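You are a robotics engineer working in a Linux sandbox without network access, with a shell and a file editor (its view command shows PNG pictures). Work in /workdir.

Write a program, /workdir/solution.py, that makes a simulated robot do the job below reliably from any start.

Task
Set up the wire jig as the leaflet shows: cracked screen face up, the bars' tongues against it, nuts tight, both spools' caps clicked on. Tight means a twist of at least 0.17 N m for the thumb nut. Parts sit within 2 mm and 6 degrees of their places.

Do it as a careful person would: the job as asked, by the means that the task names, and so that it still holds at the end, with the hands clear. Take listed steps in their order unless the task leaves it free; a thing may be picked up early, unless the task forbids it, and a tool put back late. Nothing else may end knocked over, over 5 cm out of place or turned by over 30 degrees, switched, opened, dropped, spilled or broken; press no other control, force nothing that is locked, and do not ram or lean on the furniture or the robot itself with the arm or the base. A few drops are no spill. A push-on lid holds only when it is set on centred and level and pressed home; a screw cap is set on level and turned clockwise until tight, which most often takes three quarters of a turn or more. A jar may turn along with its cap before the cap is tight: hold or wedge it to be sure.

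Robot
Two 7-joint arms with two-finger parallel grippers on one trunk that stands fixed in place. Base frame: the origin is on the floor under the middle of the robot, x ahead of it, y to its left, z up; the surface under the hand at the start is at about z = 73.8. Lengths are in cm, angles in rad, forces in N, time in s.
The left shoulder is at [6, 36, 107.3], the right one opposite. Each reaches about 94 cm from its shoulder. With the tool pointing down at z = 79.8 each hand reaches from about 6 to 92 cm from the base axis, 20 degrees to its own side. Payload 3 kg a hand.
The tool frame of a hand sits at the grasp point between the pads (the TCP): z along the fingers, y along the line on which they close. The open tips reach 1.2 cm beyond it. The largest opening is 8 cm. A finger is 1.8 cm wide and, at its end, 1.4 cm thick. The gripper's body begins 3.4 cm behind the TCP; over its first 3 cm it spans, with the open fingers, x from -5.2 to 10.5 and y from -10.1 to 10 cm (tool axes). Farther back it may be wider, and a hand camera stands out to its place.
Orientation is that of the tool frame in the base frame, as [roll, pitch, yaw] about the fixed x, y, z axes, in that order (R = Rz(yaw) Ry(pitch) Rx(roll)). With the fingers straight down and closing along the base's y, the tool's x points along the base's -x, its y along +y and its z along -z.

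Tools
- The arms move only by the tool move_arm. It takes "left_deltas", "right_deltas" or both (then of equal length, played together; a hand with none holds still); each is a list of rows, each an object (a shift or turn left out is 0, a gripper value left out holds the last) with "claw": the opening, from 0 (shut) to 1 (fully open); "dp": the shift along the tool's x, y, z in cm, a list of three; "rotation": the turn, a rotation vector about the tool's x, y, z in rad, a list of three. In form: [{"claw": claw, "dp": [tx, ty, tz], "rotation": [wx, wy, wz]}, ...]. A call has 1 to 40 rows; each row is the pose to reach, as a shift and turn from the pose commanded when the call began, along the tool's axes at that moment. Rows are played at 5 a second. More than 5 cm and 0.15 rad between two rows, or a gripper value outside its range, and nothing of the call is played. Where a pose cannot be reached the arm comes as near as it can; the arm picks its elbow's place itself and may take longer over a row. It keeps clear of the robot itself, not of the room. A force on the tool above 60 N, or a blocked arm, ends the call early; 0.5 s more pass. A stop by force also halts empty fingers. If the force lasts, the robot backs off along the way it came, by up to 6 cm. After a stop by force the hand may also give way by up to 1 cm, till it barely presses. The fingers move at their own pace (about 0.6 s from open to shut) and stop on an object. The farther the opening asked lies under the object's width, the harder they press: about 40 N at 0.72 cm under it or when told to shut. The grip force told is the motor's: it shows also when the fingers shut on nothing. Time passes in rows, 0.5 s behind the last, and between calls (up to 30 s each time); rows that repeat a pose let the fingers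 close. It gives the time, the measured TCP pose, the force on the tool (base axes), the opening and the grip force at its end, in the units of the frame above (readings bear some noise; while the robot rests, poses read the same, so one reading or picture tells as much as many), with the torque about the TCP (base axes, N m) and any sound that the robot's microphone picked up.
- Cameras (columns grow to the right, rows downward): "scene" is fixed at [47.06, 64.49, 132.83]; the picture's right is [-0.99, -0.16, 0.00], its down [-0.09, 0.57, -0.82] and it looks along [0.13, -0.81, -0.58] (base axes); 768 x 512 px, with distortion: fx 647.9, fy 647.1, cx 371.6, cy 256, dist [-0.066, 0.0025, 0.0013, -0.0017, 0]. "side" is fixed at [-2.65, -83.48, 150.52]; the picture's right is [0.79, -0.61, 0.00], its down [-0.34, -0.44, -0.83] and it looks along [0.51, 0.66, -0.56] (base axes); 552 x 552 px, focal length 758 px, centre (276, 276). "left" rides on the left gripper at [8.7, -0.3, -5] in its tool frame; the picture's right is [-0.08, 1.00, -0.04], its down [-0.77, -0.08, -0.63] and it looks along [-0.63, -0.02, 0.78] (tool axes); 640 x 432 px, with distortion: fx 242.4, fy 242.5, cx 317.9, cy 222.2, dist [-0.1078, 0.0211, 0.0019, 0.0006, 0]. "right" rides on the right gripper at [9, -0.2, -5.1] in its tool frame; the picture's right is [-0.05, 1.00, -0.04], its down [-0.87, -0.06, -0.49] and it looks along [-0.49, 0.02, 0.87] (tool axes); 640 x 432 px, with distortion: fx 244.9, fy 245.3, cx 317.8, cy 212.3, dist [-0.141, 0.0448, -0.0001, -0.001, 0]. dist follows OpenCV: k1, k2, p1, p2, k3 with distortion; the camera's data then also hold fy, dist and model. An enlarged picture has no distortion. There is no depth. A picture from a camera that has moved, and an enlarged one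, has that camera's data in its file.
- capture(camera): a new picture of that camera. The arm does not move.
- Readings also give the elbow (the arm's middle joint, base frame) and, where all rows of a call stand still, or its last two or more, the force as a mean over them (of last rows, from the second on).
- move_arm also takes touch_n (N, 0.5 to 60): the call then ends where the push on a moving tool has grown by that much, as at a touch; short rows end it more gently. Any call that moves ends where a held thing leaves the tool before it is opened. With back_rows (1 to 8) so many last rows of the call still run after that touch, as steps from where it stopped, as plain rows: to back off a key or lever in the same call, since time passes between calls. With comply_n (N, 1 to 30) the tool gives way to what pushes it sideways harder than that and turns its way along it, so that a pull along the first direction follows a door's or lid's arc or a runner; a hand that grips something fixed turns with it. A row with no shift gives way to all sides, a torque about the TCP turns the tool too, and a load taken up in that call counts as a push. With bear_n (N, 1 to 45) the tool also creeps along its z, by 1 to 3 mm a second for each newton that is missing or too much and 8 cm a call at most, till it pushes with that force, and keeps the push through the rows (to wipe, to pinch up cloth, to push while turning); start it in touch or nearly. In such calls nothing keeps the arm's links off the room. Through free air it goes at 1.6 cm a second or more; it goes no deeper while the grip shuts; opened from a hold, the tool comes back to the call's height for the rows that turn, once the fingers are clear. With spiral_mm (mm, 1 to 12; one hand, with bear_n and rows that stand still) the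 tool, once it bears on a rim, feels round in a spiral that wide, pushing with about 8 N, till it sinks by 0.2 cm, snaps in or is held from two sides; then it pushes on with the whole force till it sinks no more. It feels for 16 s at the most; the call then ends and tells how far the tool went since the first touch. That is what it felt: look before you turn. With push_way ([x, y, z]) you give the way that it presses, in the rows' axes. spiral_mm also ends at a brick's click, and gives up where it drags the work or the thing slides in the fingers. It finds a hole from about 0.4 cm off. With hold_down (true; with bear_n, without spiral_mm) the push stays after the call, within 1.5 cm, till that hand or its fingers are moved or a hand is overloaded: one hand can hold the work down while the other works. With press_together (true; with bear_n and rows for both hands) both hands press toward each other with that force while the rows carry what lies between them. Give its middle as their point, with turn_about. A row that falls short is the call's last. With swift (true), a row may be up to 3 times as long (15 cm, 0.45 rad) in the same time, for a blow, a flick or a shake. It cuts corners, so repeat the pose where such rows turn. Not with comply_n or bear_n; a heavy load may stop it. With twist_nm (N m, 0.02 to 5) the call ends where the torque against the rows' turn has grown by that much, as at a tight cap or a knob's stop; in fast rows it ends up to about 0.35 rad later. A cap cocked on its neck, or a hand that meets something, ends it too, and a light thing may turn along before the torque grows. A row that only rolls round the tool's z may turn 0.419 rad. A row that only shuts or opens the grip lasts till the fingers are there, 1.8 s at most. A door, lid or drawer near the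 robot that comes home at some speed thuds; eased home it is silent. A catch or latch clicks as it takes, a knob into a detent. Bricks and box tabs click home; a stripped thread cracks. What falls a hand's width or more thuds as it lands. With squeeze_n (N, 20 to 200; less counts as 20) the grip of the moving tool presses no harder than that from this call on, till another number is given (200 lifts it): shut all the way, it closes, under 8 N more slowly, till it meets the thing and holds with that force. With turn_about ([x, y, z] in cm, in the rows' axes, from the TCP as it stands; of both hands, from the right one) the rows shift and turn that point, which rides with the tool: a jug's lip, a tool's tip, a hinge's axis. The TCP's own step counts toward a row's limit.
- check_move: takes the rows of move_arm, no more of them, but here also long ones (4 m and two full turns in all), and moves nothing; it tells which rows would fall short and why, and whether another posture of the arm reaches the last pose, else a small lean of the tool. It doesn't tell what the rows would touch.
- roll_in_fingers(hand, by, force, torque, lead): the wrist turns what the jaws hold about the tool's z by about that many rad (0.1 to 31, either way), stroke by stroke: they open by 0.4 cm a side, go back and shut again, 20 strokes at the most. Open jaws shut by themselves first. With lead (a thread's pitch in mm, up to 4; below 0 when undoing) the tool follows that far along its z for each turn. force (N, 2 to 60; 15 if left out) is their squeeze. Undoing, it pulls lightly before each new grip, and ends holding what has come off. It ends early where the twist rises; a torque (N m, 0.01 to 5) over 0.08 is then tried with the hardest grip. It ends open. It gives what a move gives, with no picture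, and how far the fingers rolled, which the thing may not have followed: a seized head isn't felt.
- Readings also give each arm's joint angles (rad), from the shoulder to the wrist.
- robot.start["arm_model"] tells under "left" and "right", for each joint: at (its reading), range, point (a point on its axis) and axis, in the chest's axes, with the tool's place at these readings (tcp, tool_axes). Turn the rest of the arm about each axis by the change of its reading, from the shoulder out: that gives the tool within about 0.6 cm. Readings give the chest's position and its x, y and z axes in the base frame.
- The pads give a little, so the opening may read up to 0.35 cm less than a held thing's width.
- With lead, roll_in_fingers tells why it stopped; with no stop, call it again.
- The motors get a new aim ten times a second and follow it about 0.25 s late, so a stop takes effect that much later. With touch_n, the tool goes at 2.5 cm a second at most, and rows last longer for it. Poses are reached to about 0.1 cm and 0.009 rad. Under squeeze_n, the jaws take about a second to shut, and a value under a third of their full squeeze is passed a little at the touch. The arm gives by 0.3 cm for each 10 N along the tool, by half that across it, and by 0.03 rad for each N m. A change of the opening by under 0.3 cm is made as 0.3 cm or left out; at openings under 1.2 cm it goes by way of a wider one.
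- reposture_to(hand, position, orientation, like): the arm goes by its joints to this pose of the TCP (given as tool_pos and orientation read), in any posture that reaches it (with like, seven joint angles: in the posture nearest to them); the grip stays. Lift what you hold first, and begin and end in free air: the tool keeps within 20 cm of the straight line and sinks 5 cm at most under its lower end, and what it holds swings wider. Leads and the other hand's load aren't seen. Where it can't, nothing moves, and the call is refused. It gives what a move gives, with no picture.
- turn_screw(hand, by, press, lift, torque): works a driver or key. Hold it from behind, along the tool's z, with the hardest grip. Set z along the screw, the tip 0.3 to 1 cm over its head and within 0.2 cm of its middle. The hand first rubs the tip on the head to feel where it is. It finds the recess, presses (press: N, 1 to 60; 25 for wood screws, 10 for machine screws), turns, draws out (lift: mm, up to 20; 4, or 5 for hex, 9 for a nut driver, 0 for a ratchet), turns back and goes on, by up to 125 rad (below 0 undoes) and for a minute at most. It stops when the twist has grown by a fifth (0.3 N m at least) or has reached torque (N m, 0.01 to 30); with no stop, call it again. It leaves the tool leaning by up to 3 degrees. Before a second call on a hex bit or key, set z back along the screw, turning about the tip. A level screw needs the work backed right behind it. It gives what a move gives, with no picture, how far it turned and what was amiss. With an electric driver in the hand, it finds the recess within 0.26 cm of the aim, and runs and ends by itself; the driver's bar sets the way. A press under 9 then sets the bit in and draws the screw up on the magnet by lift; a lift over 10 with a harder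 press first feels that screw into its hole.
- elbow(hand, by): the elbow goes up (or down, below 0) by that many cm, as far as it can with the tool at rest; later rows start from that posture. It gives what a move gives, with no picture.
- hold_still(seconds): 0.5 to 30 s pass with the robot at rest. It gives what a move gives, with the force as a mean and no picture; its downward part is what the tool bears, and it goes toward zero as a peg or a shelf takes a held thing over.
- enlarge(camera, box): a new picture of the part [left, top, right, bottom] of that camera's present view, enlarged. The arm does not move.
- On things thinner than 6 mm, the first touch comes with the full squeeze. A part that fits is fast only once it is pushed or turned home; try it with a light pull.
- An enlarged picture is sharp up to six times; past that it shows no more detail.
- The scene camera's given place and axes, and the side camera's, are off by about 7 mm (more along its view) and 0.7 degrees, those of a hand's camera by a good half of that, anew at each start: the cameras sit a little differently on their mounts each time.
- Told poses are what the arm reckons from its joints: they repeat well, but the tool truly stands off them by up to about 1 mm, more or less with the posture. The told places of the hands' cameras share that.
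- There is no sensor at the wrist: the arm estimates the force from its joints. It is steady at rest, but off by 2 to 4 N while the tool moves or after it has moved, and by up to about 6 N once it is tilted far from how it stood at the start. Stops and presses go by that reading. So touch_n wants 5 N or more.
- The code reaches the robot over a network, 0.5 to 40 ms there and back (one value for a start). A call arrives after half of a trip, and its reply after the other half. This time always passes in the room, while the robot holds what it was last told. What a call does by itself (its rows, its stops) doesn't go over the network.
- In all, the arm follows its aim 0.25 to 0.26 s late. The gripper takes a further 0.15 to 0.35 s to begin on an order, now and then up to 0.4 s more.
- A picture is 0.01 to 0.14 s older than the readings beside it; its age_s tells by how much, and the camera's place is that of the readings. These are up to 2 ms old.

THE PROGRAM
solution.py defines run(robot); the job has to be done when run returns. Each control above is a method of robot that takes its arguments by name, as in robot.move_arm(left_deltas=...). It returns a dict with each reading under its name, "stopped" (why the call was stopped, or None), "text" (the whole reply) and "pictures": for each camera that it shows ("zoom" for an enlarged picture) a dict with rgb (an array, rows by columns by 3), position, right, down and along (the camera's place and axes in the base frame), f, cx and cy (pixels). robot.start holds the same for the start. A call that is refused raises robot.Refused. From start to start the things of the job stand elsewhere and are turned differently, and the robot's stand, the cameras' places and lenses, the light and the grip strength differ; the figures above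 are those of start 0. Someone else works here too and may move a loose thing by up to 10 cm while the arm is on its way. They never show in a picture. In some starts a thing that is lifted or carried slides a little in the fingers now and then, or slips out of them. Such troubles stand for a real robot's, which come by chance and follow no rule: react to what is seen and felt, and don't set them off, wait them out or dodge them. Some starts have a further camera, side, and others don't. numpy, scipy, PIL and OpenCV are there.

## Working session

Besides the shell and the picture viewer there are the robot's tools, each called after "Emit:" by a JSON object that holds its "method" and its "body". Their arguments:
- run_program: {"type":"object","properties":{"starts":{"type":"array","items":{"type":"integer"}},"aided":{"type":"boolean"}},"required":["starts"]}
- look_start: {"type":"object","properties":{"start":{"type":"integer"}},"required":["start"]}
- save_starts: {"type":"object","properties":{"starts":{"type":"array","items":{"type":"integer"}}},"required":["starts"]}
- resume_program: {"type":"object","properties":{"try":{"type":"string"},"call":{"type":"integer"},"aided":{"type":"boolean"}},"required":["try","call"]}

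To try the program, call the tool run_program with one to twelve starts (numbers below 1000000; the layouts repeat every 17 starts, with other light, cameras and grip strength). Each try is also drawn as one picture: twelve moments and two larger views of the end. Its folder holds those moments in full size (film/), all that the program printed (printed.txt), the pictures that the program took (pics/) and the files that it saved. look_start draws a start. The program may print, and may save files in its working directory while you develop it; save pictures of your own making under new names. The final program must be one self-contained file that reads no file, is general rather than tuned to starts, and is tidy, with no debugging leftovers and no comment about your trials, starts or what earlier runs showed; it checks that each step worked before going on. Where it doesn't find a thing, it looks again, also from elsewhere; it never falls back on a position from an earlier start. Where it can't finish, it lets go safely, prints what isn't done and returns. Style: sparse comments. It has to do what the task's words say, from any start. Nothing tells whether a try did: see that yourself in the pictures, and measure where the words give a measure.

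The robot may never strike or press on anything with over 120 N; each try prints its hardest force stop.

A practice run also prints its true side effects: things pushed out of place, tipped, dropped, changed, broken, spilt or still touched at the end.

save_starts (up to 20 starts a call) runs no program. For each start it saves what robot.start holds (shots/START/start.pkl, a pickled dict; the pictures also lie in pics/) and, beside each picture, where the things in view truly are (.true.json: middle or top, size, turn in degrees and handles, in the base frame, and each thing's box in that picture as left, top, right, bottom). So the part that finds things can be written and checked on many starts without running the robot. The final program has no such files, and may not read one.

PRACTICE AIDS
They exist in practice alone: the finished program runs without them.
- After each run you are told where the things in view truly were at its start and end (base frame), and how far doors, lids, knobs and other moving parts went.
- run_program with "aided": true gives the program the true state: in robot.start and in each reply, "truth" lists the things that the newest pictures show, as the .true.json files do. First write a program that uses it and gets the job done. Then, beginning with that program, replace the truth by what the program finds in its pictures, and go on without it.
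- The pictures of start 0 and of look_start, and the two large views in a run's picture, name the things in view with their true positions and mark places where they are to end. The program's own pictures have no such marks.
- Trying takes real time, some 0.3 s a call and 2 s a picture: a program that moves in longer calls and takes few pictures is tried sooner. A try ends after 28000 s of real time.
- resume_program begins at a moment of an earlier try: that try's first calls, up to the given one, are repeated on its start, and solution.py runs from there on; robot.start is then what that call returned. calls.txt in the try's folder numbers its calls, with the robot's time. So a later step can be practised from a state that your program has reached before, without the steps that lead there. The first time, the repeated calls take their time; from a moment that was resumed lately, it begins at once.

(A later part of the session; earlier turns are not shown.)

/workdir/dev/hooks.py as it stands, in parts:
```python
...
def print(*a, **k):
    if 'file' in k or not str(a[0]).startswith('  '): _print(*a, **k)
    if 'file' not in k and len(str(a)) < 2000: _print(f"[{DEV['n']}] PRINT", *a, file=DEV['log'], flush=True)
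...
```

```bash
cd /workdir && cat src/e_scene.py src/f_plan.py
```

```text
# ---------------------------------------------------------------- what is known of the bench

# Shifts and turns under which an upright part looks much the same from above.
LOOK_ALIKES = {SCREEN: [(0, 0), (0, 180)], NUT: [(0, 0), (0, 15)],
               BAR: [(x, turn) for x in (-1.2, 0, 1.2) for turn in (0, 180)]}

# Rolls, pitches and yaws from which the fit of a tumbled part is begun.
TUMBLES = {SCREEN: (range(-30, 31, 15), (-15, 0, 15), (0, 180)),
           BAR: (range(0, 360, 45), (-25, 0, 25), (0, 180)),
           NUT: (range(30, 181, 30), 0, range(0, 360, 45)),
           SPOOL: (range(25, 91, 30), 0, range(0, 360, 45)),
           CAP: (range(30, 181, 30), 0, range(0, 360, 45))}


class Bench:
    """The plate, the seats and the loose parts, as last seen."""

    def __init__(self, plate, scale):
        self.plate, self.level, self.scale = plate, plate[2, 3], scale
        self.mat = shifted(plate, -PLATE_THICK * scale * UP)
        self.solids = {name: [s.scaled(scale) for s in solids] for name, solids in SOLIDS.items()}
        self.seats, self.loose = seats_in_order(scale), []

    def place_of(self, seat):
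        return self.plate @ seat.pose

    def to_do(self):
        return [seat for seat in self.seats if not seat.done]

    def is_held_down(self, seat):
        return any(s.kind.proud and s.filled and np.allclose(s.pose[:2, 3], seat.pose[:2, 3]) for s in self.seats)

    def wanted(self, kind):
        return sum(s.kind is kind and not s.filled for s in self.seats)

    def loose_ones(self, kind, least_score=SURE):
        return [part for part in self.loose if part.kind is kind and part.score >= least_score]

    def parts(self, *but):
        seated = [Part(s.kind, self.place_of(s)) for s in self.seats if s.filled and s not in but]
        return seated + [part for part in self.loose if part.score >= SURE and part not in but]

    def shapes(self, parts):
        return [(part.pose, self.solids[part.kind.name]) for part in parts]

    def things(self, *but):
        return [(self.plate, self.solids["plate"]), *self.shapes(self.parts(*but))]

    def hull(self, kind):
        return np.vstack([s.corners for s in self.solids[kind.name]])

    def corners(self, kind, place, margin):
        return apply(place, lattice(*np.c_[self.hull(kind).min(0) - margin, self.hull(kind).max(0) + margin]))

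    def same(self, part, other):
        solids = [s for s in self.solids[part.kind.name] if s.solid]
        middles = apply(inv(other.pose) @ part.pose, [s.corners.mean(0) for s in solids])
        middles[:, 2] += (solids[0].corners[:, 2].mean() - middles[:, 2]).clip(-2, 2)
        return part.kind is other.kind and min(s.distance(middles) for s in solids) < 0.2

    def levels(self, position, margin):
        """The heights of what a part near this position may be lying on."""
        def over(frame, middle, half, margin):
            return (np.abs(apply(inv(frame), position)[:2] / self.scale - middle) < np.add(half, margin)).all()

        on_plate, on_mat = (self.plate, (0, 0), PLATE_HALF), (self.mat, MAT_MIDDLE, MAT_HALF)
        options = [(0, over(*on_mat, margin) and not over(*on_plate, -margin)),
                   (-MAT_THICK, not over(*on_mat, -margin)),
                   (RISER_HEIGHT, over(self.mat, (0, RISER_Y), RISER_HALF, margin)),
                   (PLATE_THICK, over(*on_plate, margin)),
                   (PLATE_THICK + PAD_TOP + SCREEN.height * self.seats[0].filled,
                    over(self.plate, (0, 0), PAD_HALF, margin + 0.6))]
        return [self.mat[2, 3] + self.scale * level for level, possible in options if possible]

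    def match(self, shot, kind, guess, blockers, spread):
        return Part(kind, *fit(self.solids[kind.name], guess, shot, spread, (0.4, 0.4, 0.2, 0.1, 0.06), blockers))

    # ---- the plate and its seats

    def locate_plate(self, shot, held=()):
        """Renews the plate's pose, which may have shifted a little or turned along with a nut."""
        spools = [s for s in self.seats if s.kind is SPOOL and s.done]
        solids = self.solids["plate"] + [s.scaled(1, seat.pose[:3, 3]) for seat in spools for s in self.solids["spool"]]
        blockers, pivot = self.shapes([*self.parts(*spools), *held]), shot.tool[:3, 3]
        last = shifted(self.plate, (self.level - self.plate[2, 3]) * UP)
        guesses = [shifted(last, shift) for shift in lattice([0, -0.3, 0.3], [0, -0.3, 0.3], 0)]
        guesses += [flat(pivot, -turn * DEG) @ shifted(last, -pivot) for turn in (2, 4, 7, 10)]
        best, best_score = None, 0.45
        for guess in guesses:
            plate, score = fit(solids, guess, shot, (0.3, 0.3, 0.08, 0.002, 0.002, 0.02),
                               (0.3, 0.15, 0.08, 0.06, 0.06), blockers)
            if score > best_score:
                best, best_score = plate, score
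            if best_score > 0.7:
                break
        if best is None:
            raise Trouble("the plate is no longer where it lay")
        self.plate = levelled(best)

    def measure_seated(self, shot, seat):
        """The part that best fits the shot at this seat, fastened or not."""
        kind = seat.kind
        play = 0.3 if kind is SCREEN else 0.05
        spread = (play, play, 0.2, 0.03, 0.03, 0.1 if kind.symmetry > 15 else 1e-3)
        guesses = [self.place_of(seat) @ flat((0, 0, height), turn * DEG)
                   for height in set(np.linspace(0, kind.proud, 4)) for turn in ((0, 10, 20) if kind is NUT else [0])]
        return best_of(self.match(shot, kind, guess, self.things(seat, *self.loose), spread) for guess in guesses)

    def is_seated(self, part, seat):
        kind, off = seat.kind, inv(self.place_of(seat)) @ part.pose
        askew = max(slope_of(off), abs(yaw_of(off)) * (kind.symmetry == 360)) / DEG
        shift, turn = (0.3, 12) if kind.proud else (0.12 if kind is SCREEN else 0.18, 4.5)
        return bool(part.kind is kind and part.score > 0.45 and norm(off[:2, 3]) < shift and askew < turn
                    and -0.25 < off[2, 3] < kind.proud + 0.16)

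    def measure_held(self, shot, held):
        """The part in the hand, which may have slid or swung between the fingers."""
        solids, place, axes = self.solids[held.kind.name], shot.tool @ held.pose, shot.tool[:3, :3]
        reaches = (0.4, 0.2, 0.1, 0.05, 0.05)
        parts = [Part(held.kind, *fit(solids, place, shot, (0.3, 0.1, 0.05, 0.02, 0.05, 0.03), reaches, (), axes))]
        for slide in lattice([-0.4, 0, 0.4], 0, [0, 0.4]) if parts[0].score < 0.85 else ():
            guess = shifted(place, axes @ slide)
            T, score = fit(solids, guess, shot, (0.4, 0.1, 0.4, 0.04, 0.3, 0.04), (0.4, *reaches), (), axes)
            parts.append(Part(held.kind, T, score - 0.05))
        if best_of(parts).score < 0.5:
            raise Trouble(f"the {held.kind.name} is not seen in the hand")
        return best_of(parts)

    # ---- loose parts

    def has_colour(self, shot, kind, place):
        def colours(points):
            return shot.colours(shot.pixels(apply(place, points))[None]) / shot.white

        if kind is SCREEN:
            bezel, display = (colours(self.scale * lattice([-x, x], [-1.5, 1.5], kind.height)) for x in (5.2, 3.8))
            return bezel.mean() > max(70, display.mean() - 5)
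        corners = self.solids[kind.name][0].corners
        rgb = colours(0.6 * corners + 0.4 * corners.mean(0))
        if kind is SPOOL:
            grey = ~hued(rgb, (0, 360), 0.3) | hued(rgb, BRASS, 0) & (slope_of(place) > 0.3)
            return grey.mean() > 0.7 and np.median(rgb) < 170
        if kind in (NUT, CAP) and slope_of(place) < TUMBLED and place[2, 3] < self.level + 0.6:
            top = np.c_[np.vstack([(0, 0), disc(0, 0, 0.52, 8)]), np.full(9, self.scale * kind.height)]
            middle, *ring = np.ptp(colours(top)[0], axis=1)
            if (middle < 0.7 * np.median(ring)) != (kind is NUT):
                return False
        glare = (rgb * shot.white)[..., :2].min(-1) > 225
        return (hued(rgb, kind.hues, 0.25) | glare & (kind is NUT)).mean() > 0.5

    def measure(self, shot, kind, guess, blockers, spread=None):
        """The part near the guess, fitted to the shot; without a spread it is taken to stand on a face."""
        if spread is None:
            tilt = 0.12 if len(self.levels(guess[:3, 3], 0.6 * kind.radius)) > 1 else 0.02
            spread = (0.5, 0.5, 0.04 + tilt, tilt, tilt, 0.2 if kind.symmetry > 15 else 1e-3)
        part = self.match(shot, kind, guess, blockers, spread)
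        sunken = part.middle[2] - kind.height / 2 < max(self.levels(part.middle, 0.3)) - 0.4
        part.score = (part.score - 0.1 * sunken) * self.has_colour(shot, kind, part.pose)
        return part

    def faces(self, shot, kind, area, half):
        """Where the shot shows something like the part's top face."""
        height = kind.height * self.scale
        shapes = [s.face for s in self.solids[kind.name] if s.tone and s.corners[-1, 2] > height - 0.25]
        angles = {SCREEN: np.arange(0, 180, 3), BAR: np.arange(0, 360, 10)}.get(kind, np.zeros(1)) * DEG
        top = TopView(shot, shifted(area, (height + RISER_HEIGHT * (kind is SCREEN)) * UP),
                      np.add(half, kind.radius), 0.2 if kind is SCREEN else 0.1)
        spots = [s for s in top.outlines(shapes, angles, 0.15 if kind is SCREEN else 0.25)
                 if self.has_colour(shot, kind, shifted(s, -height * UP))]
        return spots[:3 if kind is SCREEN else 8]

    def stains(self, shot, kind, area, half, but=None):
        """Where the shot shows the part's colour and no known thing accounts for it."""
        if not kind.hues:
            return []
        known = self.shapes(part for part in self.parts(but) if part.kind.hues == kind.hues)
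        known += [(self.plate, [s for s in self.solids["plate"] if s.tone == "red" and self.wanted(SCREEN)])]
        return TopView(shot, shifted(area, 0.7 * UP), np.add(half, kind.radius), 0.1).blobs(kind.hues, known)

    def upright_poses(self, shot, kind, spot):
        height = kind.height * self.scale
        for level in self.levels(spot[:3, 3], 1.0):
            place = flat(shot.at_height(spot[:3, 3], level + height) - height * UP, yaw_of(spot))
            yield from (place @ flat((x, 0, 0), turn * DEG) for x, turn in LOOK_ALIKES.get(kind, [(0, 0)]))

    def tumbled_poses(self, shot, kind, spot, angles):
        levels = self.levels(spot[:3, 3], kind.radius / 2)
        for level in sorted({min(levels), max(levels)}):
            middle = flat(shot.at_height(spot[:3, 3], level + 0.9), yaw_of(spot))
            for axes in Rotation.from_euler("xyz", lattice(*angles), degrees=True).as_matrix():
                yield middle @ pose(-axes @ middle_of(kind), axes)

    def settled(self, shot, kind, place):
        """The pose on the same line of sight in which the part lies flat on the nearest support."""
        middle, up = apply(place, middle_of(kind)), place[2, :3]
        on_a_face = kind is BAR or abs(up[2]) > 0.7
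        axes = place[:3, :3] @ rot(swing(up * (np.abs(up) == np.abs(up).max() if on_a_face else [1, 1, 0]), up))
        lowest = middle[2] + ((self.hull(kind) - middle_of(kind)) @ axes[2]).min()
        drop = min((lowest - level for level in self.levels(middle, kind.radius)), key=abs)
        return pose(shot.at_height(middle, middle[2] - drop) - axes @ middle_of(kind), axes)

    def scan(self, views):
        """Renews the loose parts from shots, each with the area of the mat's plane that it shows."""
        self.loose, found = [], []
        for kind in filter(self.wanted, KINDS):
            for shot, area, half in views:
                parts = [self.measure(shot, kind, guess, self.things()[:1])
                         for spot in self.faces(shot, kind, area, half)
                         for guess in self.upright_poses(shot, kind, spot)]
                found += [p for p in parts if shot.inside(shot.pixels(self.corners(kind, p.pose, 0)), -15).all()]
        self.admit(part for part in found if part.score > 0.5)
        hints = [Part(kind, next(self.tumbled_poses(shot, kind, spot, (0, 0, 0))), 0.5 - norm(spot - self.plate) / 300)
                 for kind in KINDS if len(self.loose_ones(kind)) < self.wanted(kind)
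                 for shot, area, half in views for spot in self.stains(shot, kind, area, half)]
        self.admit(part for part in found + hints if part.score > 0.3)

    def admit(self, parts):
        for part in sorted(parts, key=lambda p: -p.score):
            spare = len(self.loose_ones(part.kind, 0)) - self.wanted(part.kind)
            if len(self.loose_ones(part.kind)) < self.wanted(part.kind) and spare < 3:
                if not any(self.same(part, other) for other in self.parts() + self.loose):
                    self.loose.append(part)

    def examine(self, shot, part, doubt):
        """The part as a near shot shows it, upright or tumbled, within doubt of where it was thought to be."""
        kind, blockers = part.kind, self.things(part)
        area, half = flat([*part.middle[:2], self.mat[2, 3]]), (doubt, doubt)
        faces = self.faces(shot, kind, area, half)
        guesses = [part.pose, *(guess for spot in faces for guess in self.upright_poses(shot, kind, spot))]
        standing = [self.measure(shot, kind, guess, blockers) for guess in guesses]
        spots = self.stains(shot, kind, area, half, part)[:2] + faces[:2 * (kind in (SCREEN, SPOOL))]
        guesses = [part.pose, *(guess for spot in spots for guess in self.tumbled_poses(shot, kind, spot, TUMBLES[kind]))]
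        for _ in range(2):
            tumbled = [self.measure(shot, kind, guess, blockers, (1, 1, 1, 0.4, 0.4, 0.4)) for guess in guesses]
            guesses = [p.pose for p in sorted(tumbled, key=lambda p: -p.score)[:6]]
        resting = [self.measure(shot, kind, self.settled(shot, kind, guess), blockers, (1, 1, 0.05, 0.03, 0.03, 0.4))
                   for guess in guesses]
        seen = standing + [Part(kind, p.pose, p.score - handicap)
                           for parts, handicap in ((resting, 0.06), (tumbled, 0.14)) for p in parts]
        seen = [p for p in seen if p.score >= SURE and norm((p.middle - part.middle)[:2]) < doubt + 1
                and not any(self.same(p, other) for other in self.parts(part))]
        return best_of(seen).turned_toward(part.pose) if seen else Part(kind, part.pose, 0.0)


# ---------------------------------------------------------------- choosing grips and ways

PITCHES = np.array([0, 8, -8, 16, -16, 24, -24, -28, 32, 40, 44]) * DEG
FINGER_ROOM = 0.9
STUFF_HEIGHT = 4.8

# pose: the tool in the part's frame; play: by how much the fingers may close farther as the part turns to them.
Grip = namedtuple("Grip", "pose width play cost")
Plan = namedtuple("Plan", "cost arm part grip target")
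NO_PLAN = Plan(np.inf, None, None, None, None)


def cheapest(plans):
    return min(plans, key=lambda plan: plan.cost, default=NO_PLAN)


def holds(kind, slope):
    """Rows of (closing line, skew, x, height, bite, width, cost) for the ways to take hold of a part."""
    rows = [(rot([0, 0, yaw * DEG])[:, 1], 0, x, kind.waist, kind.bite, kind.width, 2 * (x != 0))
            for yaw in range(0, 360, kind.flats) for x in {BAR: (0, 0.9, -1.0), SCREEN: (0, 3.1, -3.1)}.get(kind, [0])]
    # A part on its side cannot be tipped upright when held by its faces, only moved out of a tight spot.
    rows += [(sign * UP, 0, 0, kind.height / 2, 0.3, kind.height, -12) for sign in (-1, 1)]
    if kind is not BAR:
        return rows
    askew = [((0, sign, 0), skew, x, 0.5, 0.3, kind.width, 4)
             for sign, skew, x in lattice([-1, 1], [-22, 22], [-0.7, 1.6])]
    ends = [((sign, 0, 0), 0, middle_of(BAR)[0], 0.25, 0.15 if slope < TUMBLED else 0.35, BAR_TIP + BAR_TAIL, 2)
            for sign in (-1, 1)]
    return ends if slope > np.pi - TUMBLED else rows + askew + ends


def grips(part, scale):
    kind, slope = part.kind, slope_of(part.pose)
    up = UP if slope < TUMBLED else part.pose[2, :3]
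    for across, skew, x, height, bite, width, cost in holds(kind, slope):
        if abs(up @ across) > 0.45:
            continue
        along = unit(np.cross(across, up))
        frame = pose(scale * np.array([x, 0, height]), np.c_[along, across, np.cross(along, across)])
        play = 2.2 * FINGER_HALF * abs(np.tan(skew * DEG))
        for pitch in PITCHES[:1 if across[2] else 5 if kind is SCREEN else None]:
            axes = tool_axes(skew * DEG, pitch)
            position = [*(-0.8 * axes[:2, 2]), -bite - (FINGER_POINTS @ axes[2]).min()]
            yield Grip(frame @ pose(position, axes), width * scale + play, play, cost)


class Planner:
    def __init__(self, bench, arms):
        self.bench, self.arms = bench, arms
        self.failed = []

    def room(self, points):
        """The distance to the leaflet behind the mat and to what may stand beside it."""
        x, y, z = apply(inv(self.bench.mat), points).T
        return min((15.5 + 0.6 * z - y).min(), np.maximum(38 - np.abs(x), z - 25).min())

    def clearance(self, points, but):
        bench = self.bench
        distances, points = [1.0], points[points[:, 2] < bench.level + 5]
        for place, solids in [(bench.mat, bench.solids["mat"]), *bench.things(but)]:
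            local, doubt = apply(inv(place), points), 0.25 * any(place is part.pose for part in bench.loose)
            distances += [s.distance(local) - doubt for s in solids if s.solid and len(local)]
        return min(distances)

    def cost(self, arm, tool, width, but):
        slack, roll, lean = arm.slack(tool), abs(arm.roll(tool)), 180 - slope_of(tool) / DEG
        if slack < 0.5 or roll > ROLL_RANGE - 0.15 or lean > 47:
            return np.inf
        points = apply(tool, hand_points(width + FINGER_ROOM))
        clearance = min(self.clearance(points[:-len(BODY_POINTS)], but),
                        self.clearance(points[-len(BODY_POINTS):], but) - 0.4)
        if clearance < -0.25:
            return np.inf
        failures = sum(a is arm and norm(T - tool) < 0.8 for a, T in self.failed)
        return (2 * max(0, 2.5 - slack) + 0.1 * roll ** 2 + lean / 16 + 2 * max(0, 1 - self.room(points))
                + 3 * max(0, 0.5 - clearance) + 60 * max(0, 0.08 - clearance) + 4 * failures)

    # ---- with an empty hand

    def handiest(self, tools, width, but):
        return cheapest(Plan(self.cost(arm, tool, width, but) + norm(arm.miss(tool)) / 20, arm, None, None, tool)
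                        for tool in tools for arm in self.arms)

    def to_view(self, part):
        return self.handiest([pose(part.middle + 10 * UP, tool_axes(yaw * DEG)) @ pose([back, 0, 0])
                              for yaw in range(0, 360, 30) for back in (2, 7)], FULL_GAP, part)

    def to_touch(self, seat):
        """The arm and the pose at which its shut fingertips would be just above the seated part."""
        kind, tools = seat.kind, []
        top = apply(self.bench.place_of(seat), (max(kind.height + kind.proud, seat.lead_in) + 0.5) * UP)
        for yaw in range(0, 360, 15):
            for pitch in PITCHES[:1 if kind is NUT else -1]:
                axes = tool_axes(yaw * DEG, pitch)
                tips = FINGER_POINTS * [1, 0, 1] @ axes.T
                tools.append(pose(top - tips[tips[:, 2] < tips[:, 2].min() + 0.02].mean(0), axes))
        plan = self.handiest(tools, 0, seat)
        if plan.cost == np.inf:
            raise Trouble(f"the seat of the {seat.label} is out of reach")
        return plan

    # ---- with a part

    def carry(self, part, targets):
        """The best way to take the part in one go; targets(grip) offers (pose, price) pairs for it."""
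        plans, known = [], {}
        for grip in grips(part, self.bench.scale):
            for arm in self.arms:
                taking = grip.cost + self.cost(arm, part.pose @ grip.pose, grip.width, part)
                for target, price in targets(grip) if taking < cheapest(plans).cost else ():
                    tool = target @ grip.pose
                    key = (arm.hand, *tool.round(1).flat)
                    if key not in known:
                        known[key] = self.cost(arm, tool, grip.width, part)
                    plans = [cheapest([*plans, Plan(taking + known[key] + price, arm, part, grip, target)])]
        return cheapest(plans)

    def to_seat(self, part, seat):
        place = self.bench.place_of(seat)
        miss = (part.pose - place)[:3, 3] * [1, 1, 0]
        if part.kind is SCREEN and norm(miss) < 0.4:
            place = shifted(place, -0.07 * unit(miss))
        targets = [(place @ flat((0, 0, 0), turn * DEG), 0) for turn in range(0, 360, part.kind.symmetry)]
        return self.carry(part, lambda grip: [] if grip.play or slope_of(part.pose) > TUMBLED else targets)

    def free_spot(self, part):
        """A clear place on the mat, handy for both arms."""
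        bench = self.bench
        if part.kind is SCREEN:
            return apply(bench.mat, bench.scale * np.array([0, RISER_Y, RISER_HEIGHT]))
        spots = apply(bench.mat, bench.scale * lattice(np.arange(-24, 25, 1.5), np.arange(-18, -7, 1.5), [0]))
        spots = sorted(spots, key=lambda p: -min(arm.slack(pose(p, DOWN)) for arm in self.arms))
        for margin in (2.5, 1.5, 0.5):
            rings = np.vstack([disc(0, 0, r) for r in np.linspace(0.3, part.kind.radius + margin, 6)])
            for spot in spots:
                if self.clearance(spot + np.c_[rings, np.full(len(rings), 0.45)], part) > 0.2:
                    return spot
        raise Trouble("there is no free spot on the mat")

    def releases(self, kind, grip, spot):
        """Poses in which the gripped part can be let go on the spot, each priced by its remaining slope."""
        upright = np.arctan2(grip[2, 0], 1e-6 - grip[2, 2])
        lowest = np.vstack([self.bench.hull(kind), apply(grip, FINGER_POINTS + [0, 0, 0.1])])
        for pitch in {np.clip(upright, least * DEG, most * DEG) for least, most in ((-28, 44), (-22, 36), (-16, 28))}:
            for yaw in range(0, 360, 30):
                axes = tool_axes(yaw * DEG, pitch) @ grip[:3, :3].T
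                target = pose(spot - [*axes[:2] @ middle_of(kind), (lowest @ axes[2]).min()], axes)
                yield target, slope_of(target) / DEG / 2

    def by_way_of_mat(self, part, seat):
        """The best way to lay the part down, or tip it toward upright, so that it can be taken to its seat."""
        spot, lying, onward = self.free_spot(part), part.pose, []
        for yaw in range(0, part.kind.symmetry, 30):
            part.pose = flat(spot, yaw * DEG)
            onward.append(self.to_seat(part, seat).cost)
        part.pose = lying
        return self.carry(part, lambda grip: [(T, price + onward[round(yaw_of(T) / DEG / 30) % len(onward)])
                                              for T, price in self.releases(part.kind, grip.pose, spot)])

    def to_put_away(self, arm, held):
        grip = inv(held.pose)
        return min(self.releases(held.kind, grip, self.free_spot(held)),
                   key=lambda release: release[1] + self.cost(arm, release[0] @ grip, arm.gap, held))[0]

    def way(self, arm, goal):
        """The lowest clear way to the goal: up, across and down."""
        floor = self.bench.mat[2, 3] + STUFF_HEIGHT
        hand = np.vstack([hand_points(arm.gap), [0, 0, TIP + 0.5]])
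        needed = min(0.5, *(self.room(apply(T, hand)) for T in (arm.aim, goal)))
        for level in floor + np.arange(2.5, 25, 1.5):
            corners = [shifted(T, max(0, level - T[2, 3]) * UP) for T in (arm.aim, goal)]
            rows = arm.path(corners)[len(arm.path(corners[:1])):]
            points = np.vstack([apply(T, hand) for T in rows])
            if points[:, 2].min() > floor + 0.7 and self.room(points) >= needed:
                break
        return [arm.within_reach(T, 0.3) for T in corners] + [goal]
```

```bash
cd /workdir && ls runs/030_start1714 runs/030_start1714/film && cat runs/030_start1714/printed.txt | tail -30 && cat tools/log.sh && tools/log.sh 030_start1714 120 185 170
```

```text
runs/030_start1714:
calls.txt
dev.txt
film
film.png
log.pkl
pics
printed.txt
solution.py
state.pkl

runs/030_start1714/film:
00_0s.png
01_29s.png
02_69s.png
03_95s.png
04_143s.png
05_202s.png
06_268s.png
07_373s.png
08_465s.png
09_579s.png
10_801s.png
11_876s.png
Trouble: the bar is no longer where it lay
Trouble: no bar can be gripped
Trouble: no bar can be gripped
Trouble: no bar can be gripped
Trouble: no bar can be gripped
Trouble: no bar can be gripped
Trouble: no bar can be gripped
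Trouble: no bar can be gripped
Not done: near right bar, far left nut, near left nut, far right nut, near right nut, far spool, near spool, far cap, near cap
#!/bin/bash
# log.sh run from to
awk -v a=$2 -v b=$3 '{n=substr($1,2)+0; if (n>=a && n<=b) print}' /workdir/runs/*$1/dev.txt | cut -c1-${4:-190}
[120] pick/set_gap L2 squeeze_n=40 t 229.1 [72.03, 14.17, 75.57] F [-0.2, -1.1, -0.6] T 0.08 g 1.32 37.5 J 0.6 0.9 -0.3 0.2 
[121] travel/move L15 t 232.6 [73.93, 7.58, 80.55] F [0.2, -1.9, 0.4] T 0.1 g 1.32 37.6 J 0.4 0.9 -0.0 -1.2 
[123]    fit ['bar'] 0.91 [73.912  7.639 78.992] d [-0.024  0.061  0.035] r [-0.2  0.1  0.3]
[123]    fit ['plate'] 0.88 [75.903 -1.533 75.387] d [ 0.012  0.001 -0.003] r [ 0. -0. -0.]
[124] insert/move L1 t 234.7 [73.91, 7.44, 79.8] F [0.2, -1.4, 0.7] T 0.14 g 1.32 37.6 J 0.4 0.9 -0.0 -1.2 
[126]    fit ['bar'] 0.85 [73.911  7.496 78.3  ] d [-0.003  0.024  0.016] r [ 0.1  0.1 -0.1]
[126]    fit ['plate'] 0.86 [75.923 -1.549 75.394] d [ 0.02  -0.016  0.004] r [-0. -0.  0.]
[127] insert/move L1 t 236.6 [73.98, 7.35, 79.59] F [0.0, -1.5, 1.3] T 0.2 g 1.32 37.9 J 0.4 0.9 -0.0 -1.2 
[128] insert/feel L4 touch_n=6 t 237.9 [73.95, 7.4, 78.83] F [0.1, -0.1, 1.7] T 0.22 g 1.32 37.2 J 0.4 1.0 -0.0 -1.2 
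[129] insert/feel L12 touch_n=8 t 240.9 [73.96, 7.53, 76.93] F [-2.0, -1.2, 6.9] T 0.14 g 1.32 37.5 J 0.4 1.0 -0.0 -1.2 
[130] insert/bed_in L6 t 242.6 [73.95, 7.4, 76.94] F [-1.2, 0.2, 4.3] T 0.14 g 1.32 37.6 J 0.4 1.0 -0.0 -1.2 
[131] let_go/set_gap L2 t 244.5 [73.93, 7.39, 76.94] F [0.5, -1.5, 1.1] T 0.12 g 2.21 0.1 J 0.4 1.0 -0.0 -1.2 
[132] rise/move L1 t 245.2 [73.86, 7.34, 80.27] F [0.7, -0.5, 1.7] T -0.07 g 2.21 0.0 J 0.4 0.9 -0.0 -1.2 
[134]    fit ['plate'] 0.82 [75.932 -1.542 75.427] d [0.009 0.007 0.037] r [ 0. -0. -0.]
[134]    sits near left bar 0.86 [0.006 0.027 0.049] [-0.6  0.7  0. ]
[135] travel/move L7 t 267.6 [75.73, 18.3, 79.07] F [0.5, -0.1, -0.4] T 0.11 g 4.32 0.1 J 0.3 0.9 -0.1 -0.8 
[137]    part bar 0.97 [75.704 18.268 73.99 ] d [ 0.014  0.023 -0.004] r [-0.  -0.1 -0. ] slope 0 1.8
[137] PLAN bar 2.2 left pitch 0 slopes 0 0 w 1.3 at [75.704 18.268 73.99 ] to [61.689  8.765 74.001]
[138] straddle/move L1 t 273.9 [75.78, 18.27, 77.61] F [-0.4, -0.5, 0.5] T -0.07 g 2.23 0.1 J 0.3 0.9 -0.1 -0.8 
[139] <genexpr>/feel L6 touch_n=8 t 275.7 [75.75, 18.27, 75.64] F [2.4, -0.1, 2.5] T 0.14 g 2.23 0.1 J 0.3 1.0 -0.1 -0.8 
[140] pick/set_gap L2 squeeze_n=40 t 277.8 [75.75, 18.28, 75.64] F [2.3, 0.0, 2.3] T 0.14 g 1.3 33.6 J 0.3 1.0 -0.1 -0.8 
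[141] travel/move L8 t 279.9 [61.7, 8.68, 77.77] F [-0.1, 1.0, -0.4] T -0.08 g 1.3 34.0 J 0.4 0.7 0.0 -1.1 
[142] lay_down/feel L8 touch_n=6 t 282.3 [61.69, 8.72, 75.62] F [0.9, 1.4, 1.7] T 0.05 g 1.3 33.3 J 0.4 0.7 0.0 -1.1 stopped in row 8 (left hand): touch
[143] let_go/set_gap L2 t 283.6 [61.69, 8.72, 75.62] F [0.9, 1.1, 0.9] T 0.02 g 2.21 0.0 J 0.4 0.7 0.0 -1.1 
[144] rise/move L1 t 284.4 [61.66, 8.76, 79.12] F [-0.1, -1.2, -0.5] T -0.1 g 2.21 0.0 J 0.4 0.6 0.0 -1.1 
[145] rise/move L6 t 286.7 [61.69, 8.79, 102.0] F [0.2, -0.2, -0.9] T 0.09 g 2.21 0.0 J 0.4 0.3 0.0 -1.1 
[146] park/move L12 t 290.4 [40.19, 47.92, 108.04] F [-0.8, -0.4, 0.7] T -0.01 g 2.21 0.0 J -0.1 -0.6 -0.2 -0.2 
[147] travel/move R19 t 295.7 [61.57, 8.86, 79.09] F [0.7, -0.8, 0.5] T 0.02 g 4.51 0.1 J 0.8 0.9 -0.2 -1.0 
[149]    part bar 0.97 [61.671  8.762 74.022] d [-0.019 -0.003  0.021] r [0.  0.  0.2] slope 0 1.8
[149] PLAN bar 1.3 right pitch 0 slopes 0 0 w 1.3 at [61.671  8.762 74.022] to [ 77.923 -10.59   75.427]
[150] straddle/move R1 t 302.2 [61.68, 8.86, 77.59] F [0.3, -0.5, 0.7] T 0.06 g 2.4 0.0 J 0.8 0.9 -0.2 -1.0 
[151] <genexpr>/feel R5 touch_n=8 t 303.8 [61.69, 8.87, 75.64] F [1.3, -0.9, 0.4] T 0.06 g 2.4 0.0 J 0.8 1.0 -0.2 -1.0 
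[152] pick/set_gap R2 squeeze_n=40 t 305.8 [61.69, 8.86, 75.64] F [1.4, -0.8, 0.4] T 0.05 g 1.32 34.7 J 0.8 1.0 -0.2 -1.0 
[153] travel/move R10 t 308.4 [77.95, -10.52, 80.53] F [0.8, -0.1, -0.5] T 0.03 g 1.32 34.2 J 0.5 1.0 -0.2 -1.3 
[155]    fit ['bar'] 0.89 [ 77.961 -10.642  78.906] d [ 0.001 -0.007  0.011] r [-0.4  0.1  0.1]
[155]    fit ['plate'] 0.80 [75.89  -1.529 75.391] d [-0.042  0.013  0.001] r [-0.  -0.   0.2]
[156] insert/move R1 t 310.4 [77.91, -10.5, 79.92] F [0.6, 0.7, 0.1] T -0.05 g 1.32 34.5 J 0.5 1.0 -0.2 -1.3 
[158]    fit ['bar'] 0.87 [ 77.915 -10.528  78.343] d [-0.002  0.006 -0.003] r [0.1 0.1 0. ]
[158]    fit ['plate'] 0.81 [75.906 -1.511 75.405] d [0.016 0.018 0.015] r [-0. -0. -0.]
[159] insert/move R1 t 312.3 [77.91, -10.47, 79.71] F [0.4, 0.6, 0.0] T 0.04 g 1.32 34.3 J 0.5 1.1 -0.2 -1.3 
[160] insert/feel R4 touch_n=6 t 313.6 [77.92, -10.45, 78.93] F [0.1, 0.2, 1.4] T 0.23 g 1.32 34.6 J 0.5 1.1 -0.2 -1.3 
[161] insert/feel R12 touch_n=8 t 316.6 [77.93, -10.55, 77.03] F [-1.6, -0.9, 4.5] T 0.19 g 1.32 33.8 J 0.5 1.1 -0.2 -1.3 
[162] insert/bed_in R6 t 318.3 [77.93, -10.43, 77.0] F [0.0, -1.5, 1.3] T 0.13 g 1.32 34.0 J 0.5 1.1 -0.2 -1.3 
[163] let_go/set_gap R2 t 319.6 [77.94, -10.35, 76.89] F [0.6, 0.2, -1.3] T 0.04 g 2.23 0.1 J 0.5 1.1 -0.2 -1.3 
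[164] rise/move R1 t 320.3 [77.92, -10.39, 80.37] F [2.2, -0.4, -2.6] T 0.13 g 2.23 0.1 J 0.5 1.0 -0.2 -1.3 
[166]    fit ['plate'] 0.83 [75.895 -1.505 75.405] d [-0.011  0.006  0.015] r [-0.  0.  0.]
[166]    sits far right bar 0.91 [-0.    -0.041  0.084] [ 0.6  0.7 -0.2]
[167] rise/move R6 t 331.9 [77.91, -10.37, 102.05] F [1.5, 0.8, -1.2] T 0.01 g 2.23 0.0 J 0.5 0.8 -0.2 -1.3 
[168] park/move R14 t 335.4 [39.99, -47.87, 108.06] F [1.2, 0.7, 0.4] T -0.03 g 2.23 0.0 J 0.2 -0.7 -0.5 -0.1 
[169] travel/move L31 t 343.3 [89.22, 19.09, 78.61] F [0.0, -3.9, 2.8] T 0.15 g 5.21 0.0 J 0.3 1.2 -0.1 -2.3 
[171]    part bar 0.00 [90.134 19.472 73.432] d [0. 0. 0.] r [ 0.  0. -0.] slope 10 1.8
[172] travel/move L28 t 354.3 [83.65, 19.82, 83.86] F [0.9, -0.5, -1.5] T -0.17 g 7.99 0.0 J 0.3 1.2 -0.3 0.1 
[174]    part bar 0.00 [90.134 19.472 73.432] d [0. 0. 0.] r [ 0.  0. -0.] slope 10 4
[174] PRINT Trouble: the bar is no longer where it lay
[176] let_go/set_gap L2 t 362.0 [83.65, 19.83, 83.84] F [0.8, -0.7, -1.4] T -0.18 g 7.99 0.0 J 0.3 1.2 -0.3 0.1 
[177] rise/move L1 t 362.9 [83.62, 19.83, 87.42] F [-0.1, -0.4, 0.6] T -0.05 g 7.99 0.2 J 0.3 1.1 -0.3 0.1 
[178] travel/move L10 t 365.5 [68.98, 1.66, 103.12] F [-1.3, 0.6, 1.5] T -0.06 g 7.99 0.1 J 0.6 0.8 -0.3 0.4 
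[181]    fit ['plate'] 0.78 [75.943 -1.506 75.368] d [ 0.015 -0.003 -0.022] r [-0.  0. -0.]
[182] travel/move L7 t 369.1 [74.39, 16.93, 103.19] F [2.2, 0.0, -0.5] T -0.09 g 7.99 0.0 J 0.4 0.8 -0.3 0.2 
```

```bash
cd /workdir && grep -n "loose\|scan\|survey" runs/030_start1714/dev.txt | cut -c1-260 | head -20; cat tools/multi.py; ls runs/030_start1714/pics | head -80 | tr '\n' ' '
```

```text
# usage: multi.py cols run:n[r] ...  -> tmp/a.png
exec(open('/workdir/tools/lib.py').read())
cols=int(sys.argv[1]); ims=[]; cache={}
for arg in sys.argv[2:]:
    if ':' in arg: name,arg=arg.split(':')
    if name not in cache: cache={name:pickle.load(open(sorted(glob.glob(f'/workdir/runs/*{name}' if '_' in name else f'/workdir/runs/*_start{name}'))[-1]+'/log.pkl','rb'))}
    S,F=cache[name]; n=int(arg.rstrip('r')); l=min(S,key=lambda l:abs(l['n']-n)); s=shot_of(l); im=bgr(s)
    fs=[f for f in F if f[0]==l['n'] and f[1]] if not arg.endswith('r') else []
    best={}
    for f in fs:
        if f[1][0] not in best or f[4]>best[f[1][0]][4]: best[f[1][0]]=f
    bl=[]
    for (_,nm,g,T,sc,scale),c in zip(best.values(),[(0,255,0),(0,255,255),(255,0,255)]):
        sol=[q.scaled(scale) for q in SOLIDS[nm[0]]]; overlay(im,s,sol,T,c,bl if nm[0]=='plate' else ()); bl.append((T,sol))
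    cv2.putText(im,f"{name[-2:]}:{l['n']} "+' '.join(f'{f[4]:.2f}' for f in best.values()),(5,22),0,.8,(0,0,255),2); ims.append(im)
tile(ims,'/workdir/tmp/a.png',cols,640 if cols<3 else 480 if cols==3 else 380)
000_left.json 000_left.png 000_right.json 000_right.png 000_scene.json 000_scene.png 000_side.json 000_side.png 006_zoom.json 006_zoom.png 009_zoom.json 009_zoom.png 013_zoom.json 013_zoom.png 016_zoom.json 016_zoom.png 020_zoom.json 020_zoom.png 024_zoom.json 024_zoom.png 035_zoom.json 035_zoom.png 039_zoom.json 039_zoom.png 042_zoom.json 042_zoom.png 046_zoom.json 046_zoom.png 050_zoom.json 050_zoom.png 054_zoom.json 054_zoom.png 062_zoom.json 062_zoom.png 063_zoom.json 063_zoom.png 066_zoom.json 066_zoom.png 067_zoom.json 067_zoom.png 074_zoom.json 074_zoom.png 075_zoom.json 075_zoom.png 082_zoom.json 082_zoom.png 089_zoom.json 089_zoom.png 093_zoom.json 093_zoom.png 101_zoom.json 101_zoom.png 112_zoom.json 112_zoom.png 113_zoom.json 113_zoom.png 120_zoom.json 120_zoom.png 127_zoom.json 127_zoom.png 130_zoom.json 130_zoom.png 139_zoom.json 139_zoom.png 142_zoom.json 142_zoom.png 149_zoom.json 149_zoom.png 152_zoom.json 152_zoom.png 161_zoom.json 161_zoom.png 165_zoom.json 165_zoom.png 178_zoom.json 178_zoom.png 185_zoom.json 185_zoom.png 188_zoom.json 188_zoom.png 
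```

View /workdir/runs/030_start1714/film.png

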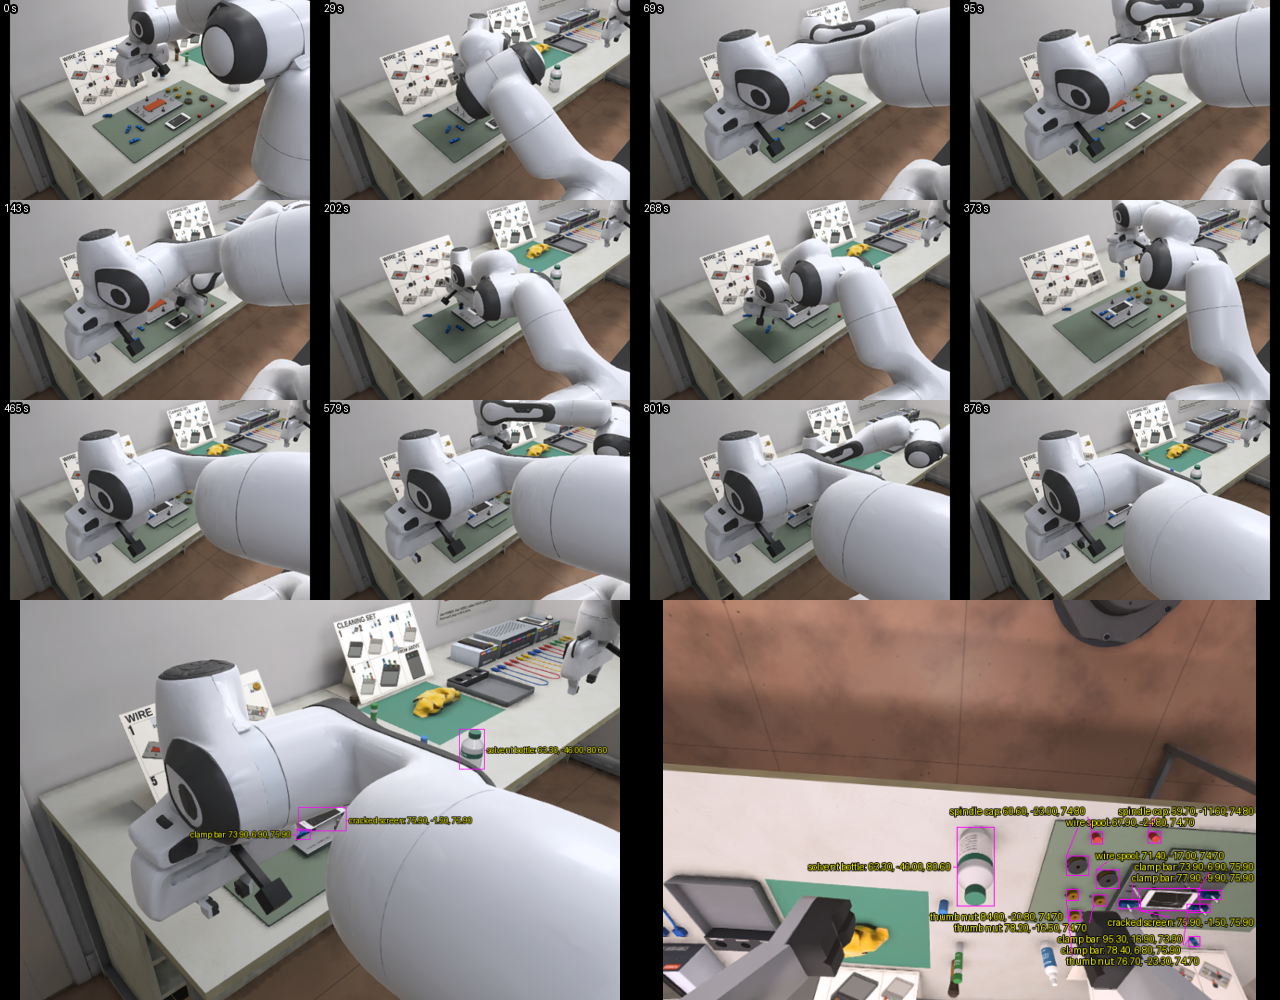

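```bash
cd /workdir && python - <<'E'
import cv2,numpy as np,glob
fs=['00_0s','05_202s','06_268s','07_373s']
ims=[cv2.imread(f'runs/030_start1714/film/{f}.png') for f in fs]
print(ims[0].shape)
ims=[cv2.resize(i[180:420,180:540],None,fx=2,fy=2,interpolation=cv2.INTER_CUBIC) for i in ims]
cv2.imwrite('tmp/a.png',np.vstack([np.hstack(ims[:2]),np.hstack(ims[2:])]))
E
grep -n "SCAN\|LOOSE\|bar" runs/030_start1714/dev.txt | head -20 | cut -c1-300; ls shots | head -50 | tr '\n' ' '
```

```text
(400, 640, 3)
34:[60] SURVEY 1.0062 13 bar[67.8, 21.7, 74.0]0.90 bar[72.0, 14.3, 74.0]0.88 bar[90.1, 19.5, 73.4]0.84 bar[75.7, 18.2, 74.0]0.71 cap[59.7, -11.6, 74.0]0.79 cap[60.6, -23.0, 74.0]0.78 nut[85.7, -16.6, 74.0]0.90 nut[78.3, -16.5, 74.0]0.88 nut[76.7, -23.3, 74.0]0.86 nut[84.0, -20.7, 74.0]0.83 screen[63
92:[97]    part bar 0.95 [67.76  21.644 73.978] d [-0.028 -0.021 -0.014] r [ 0.   0.5 -0.3] slope 0 1.8
93:[97] PLAN bar 2.1 left pitch 0 slopes 0 0 w 1.3 at [67.76  21.644 73.978] to [78.404  7.437 75.365]
98:[103]    fit ['bar'] 0.92 [78.395  7.474 78.972] d [-0.013  0.031  0.046] r [0.1 0.4 0.1]
101:[106]    fit ['bar'] 0.91 [78.417  7.365 78.394] d [-0.     0.016  0.012] r [ 0.1  0.2 -0. ]
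110:[114]    sits far left bar 0.87 [0.007 0.024 0.025] [-0.3  0.5 -0. ]
112:[117]    part bar 0.98 [72.026 14.236 73.993] d [ 0.071 -0.076 -0.013] r [-0.5  0.3  0. ] slope 0 1.8
113:[117] PLAN bar 1.5 left pitch 0 slopes 0 0 w 1.3 at [72.026 14.236 73.993] to [73.901  7.514 75.407]
118:[123]    fit ['bar'] 0.91 [73.912  7.639 78.992] d [-0.024  0.061  0.035] r [-0.2  0.1  0.3]
121:[126]    fit ['bar'] 0.85 [73.911  7.496 78.3  ] d [-0.003  0.024  0.016] r [ 0.1  0.1 -0.1]
130:[134]    sits near left bar 0.86 [0.006 0.027 0.049] [-0.6  0.7  0. ]
132:[137]    part bar 0.97 [75.704 18.268 73.99 ] d [ 0.014  0.023 -0.004] r [-0.  -0.1 -0. ] slope 0 1.8
133:[137] PLAN bar 2.2 left pitch 0 slopes 0 0 w 1.3 at [75.704 18.268 73.99 ] to [61.689  8.765 74.001]
144:[149]    part bar 0.97 [61.671  8.762 74.022] d [-0.019 -0.003  0.021] r [0.  0.  0.2] slope 0 1.8
145:[149] PLAN bar 1.3 right pitch 0 slopes 0 0 w 1.3 at [61.671  8.762 74.022] to [ 77.923 -10.59   75.427]
150:[155]    fit ['bar'] 0.89 [ 77.961 -10.642  78.906] d [ 0.001 -0.007  0.011] r [-0.4  0.1  0.1]
153:[158]    fit ['bar'] 0.87 [ 77.915 -10.528  78.343] d [-0.002  0.006 -0.003] r [0.1 0.1 0. ]
162:[166]    sits far right bar 0.91 [-0.    -0.041  0.084] [ 0.6  0.7 -0.2]
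166:[171]    part bar 0.00 [90.134 19.472 73.432] d [0. 0. 0.] r [ 0.  0. -0.] slope 10 1.8
168:[174]    part bar 0.00 [90.134 19.472 73.432] d [0. 0. 0.] r [ 0.  0. -0.] slope 10 4
0 1 10 1014 11 12 123456 13 14 15 16 17 2 3 31 34 4 48 5 50014 6 7 8 9 999999 
```

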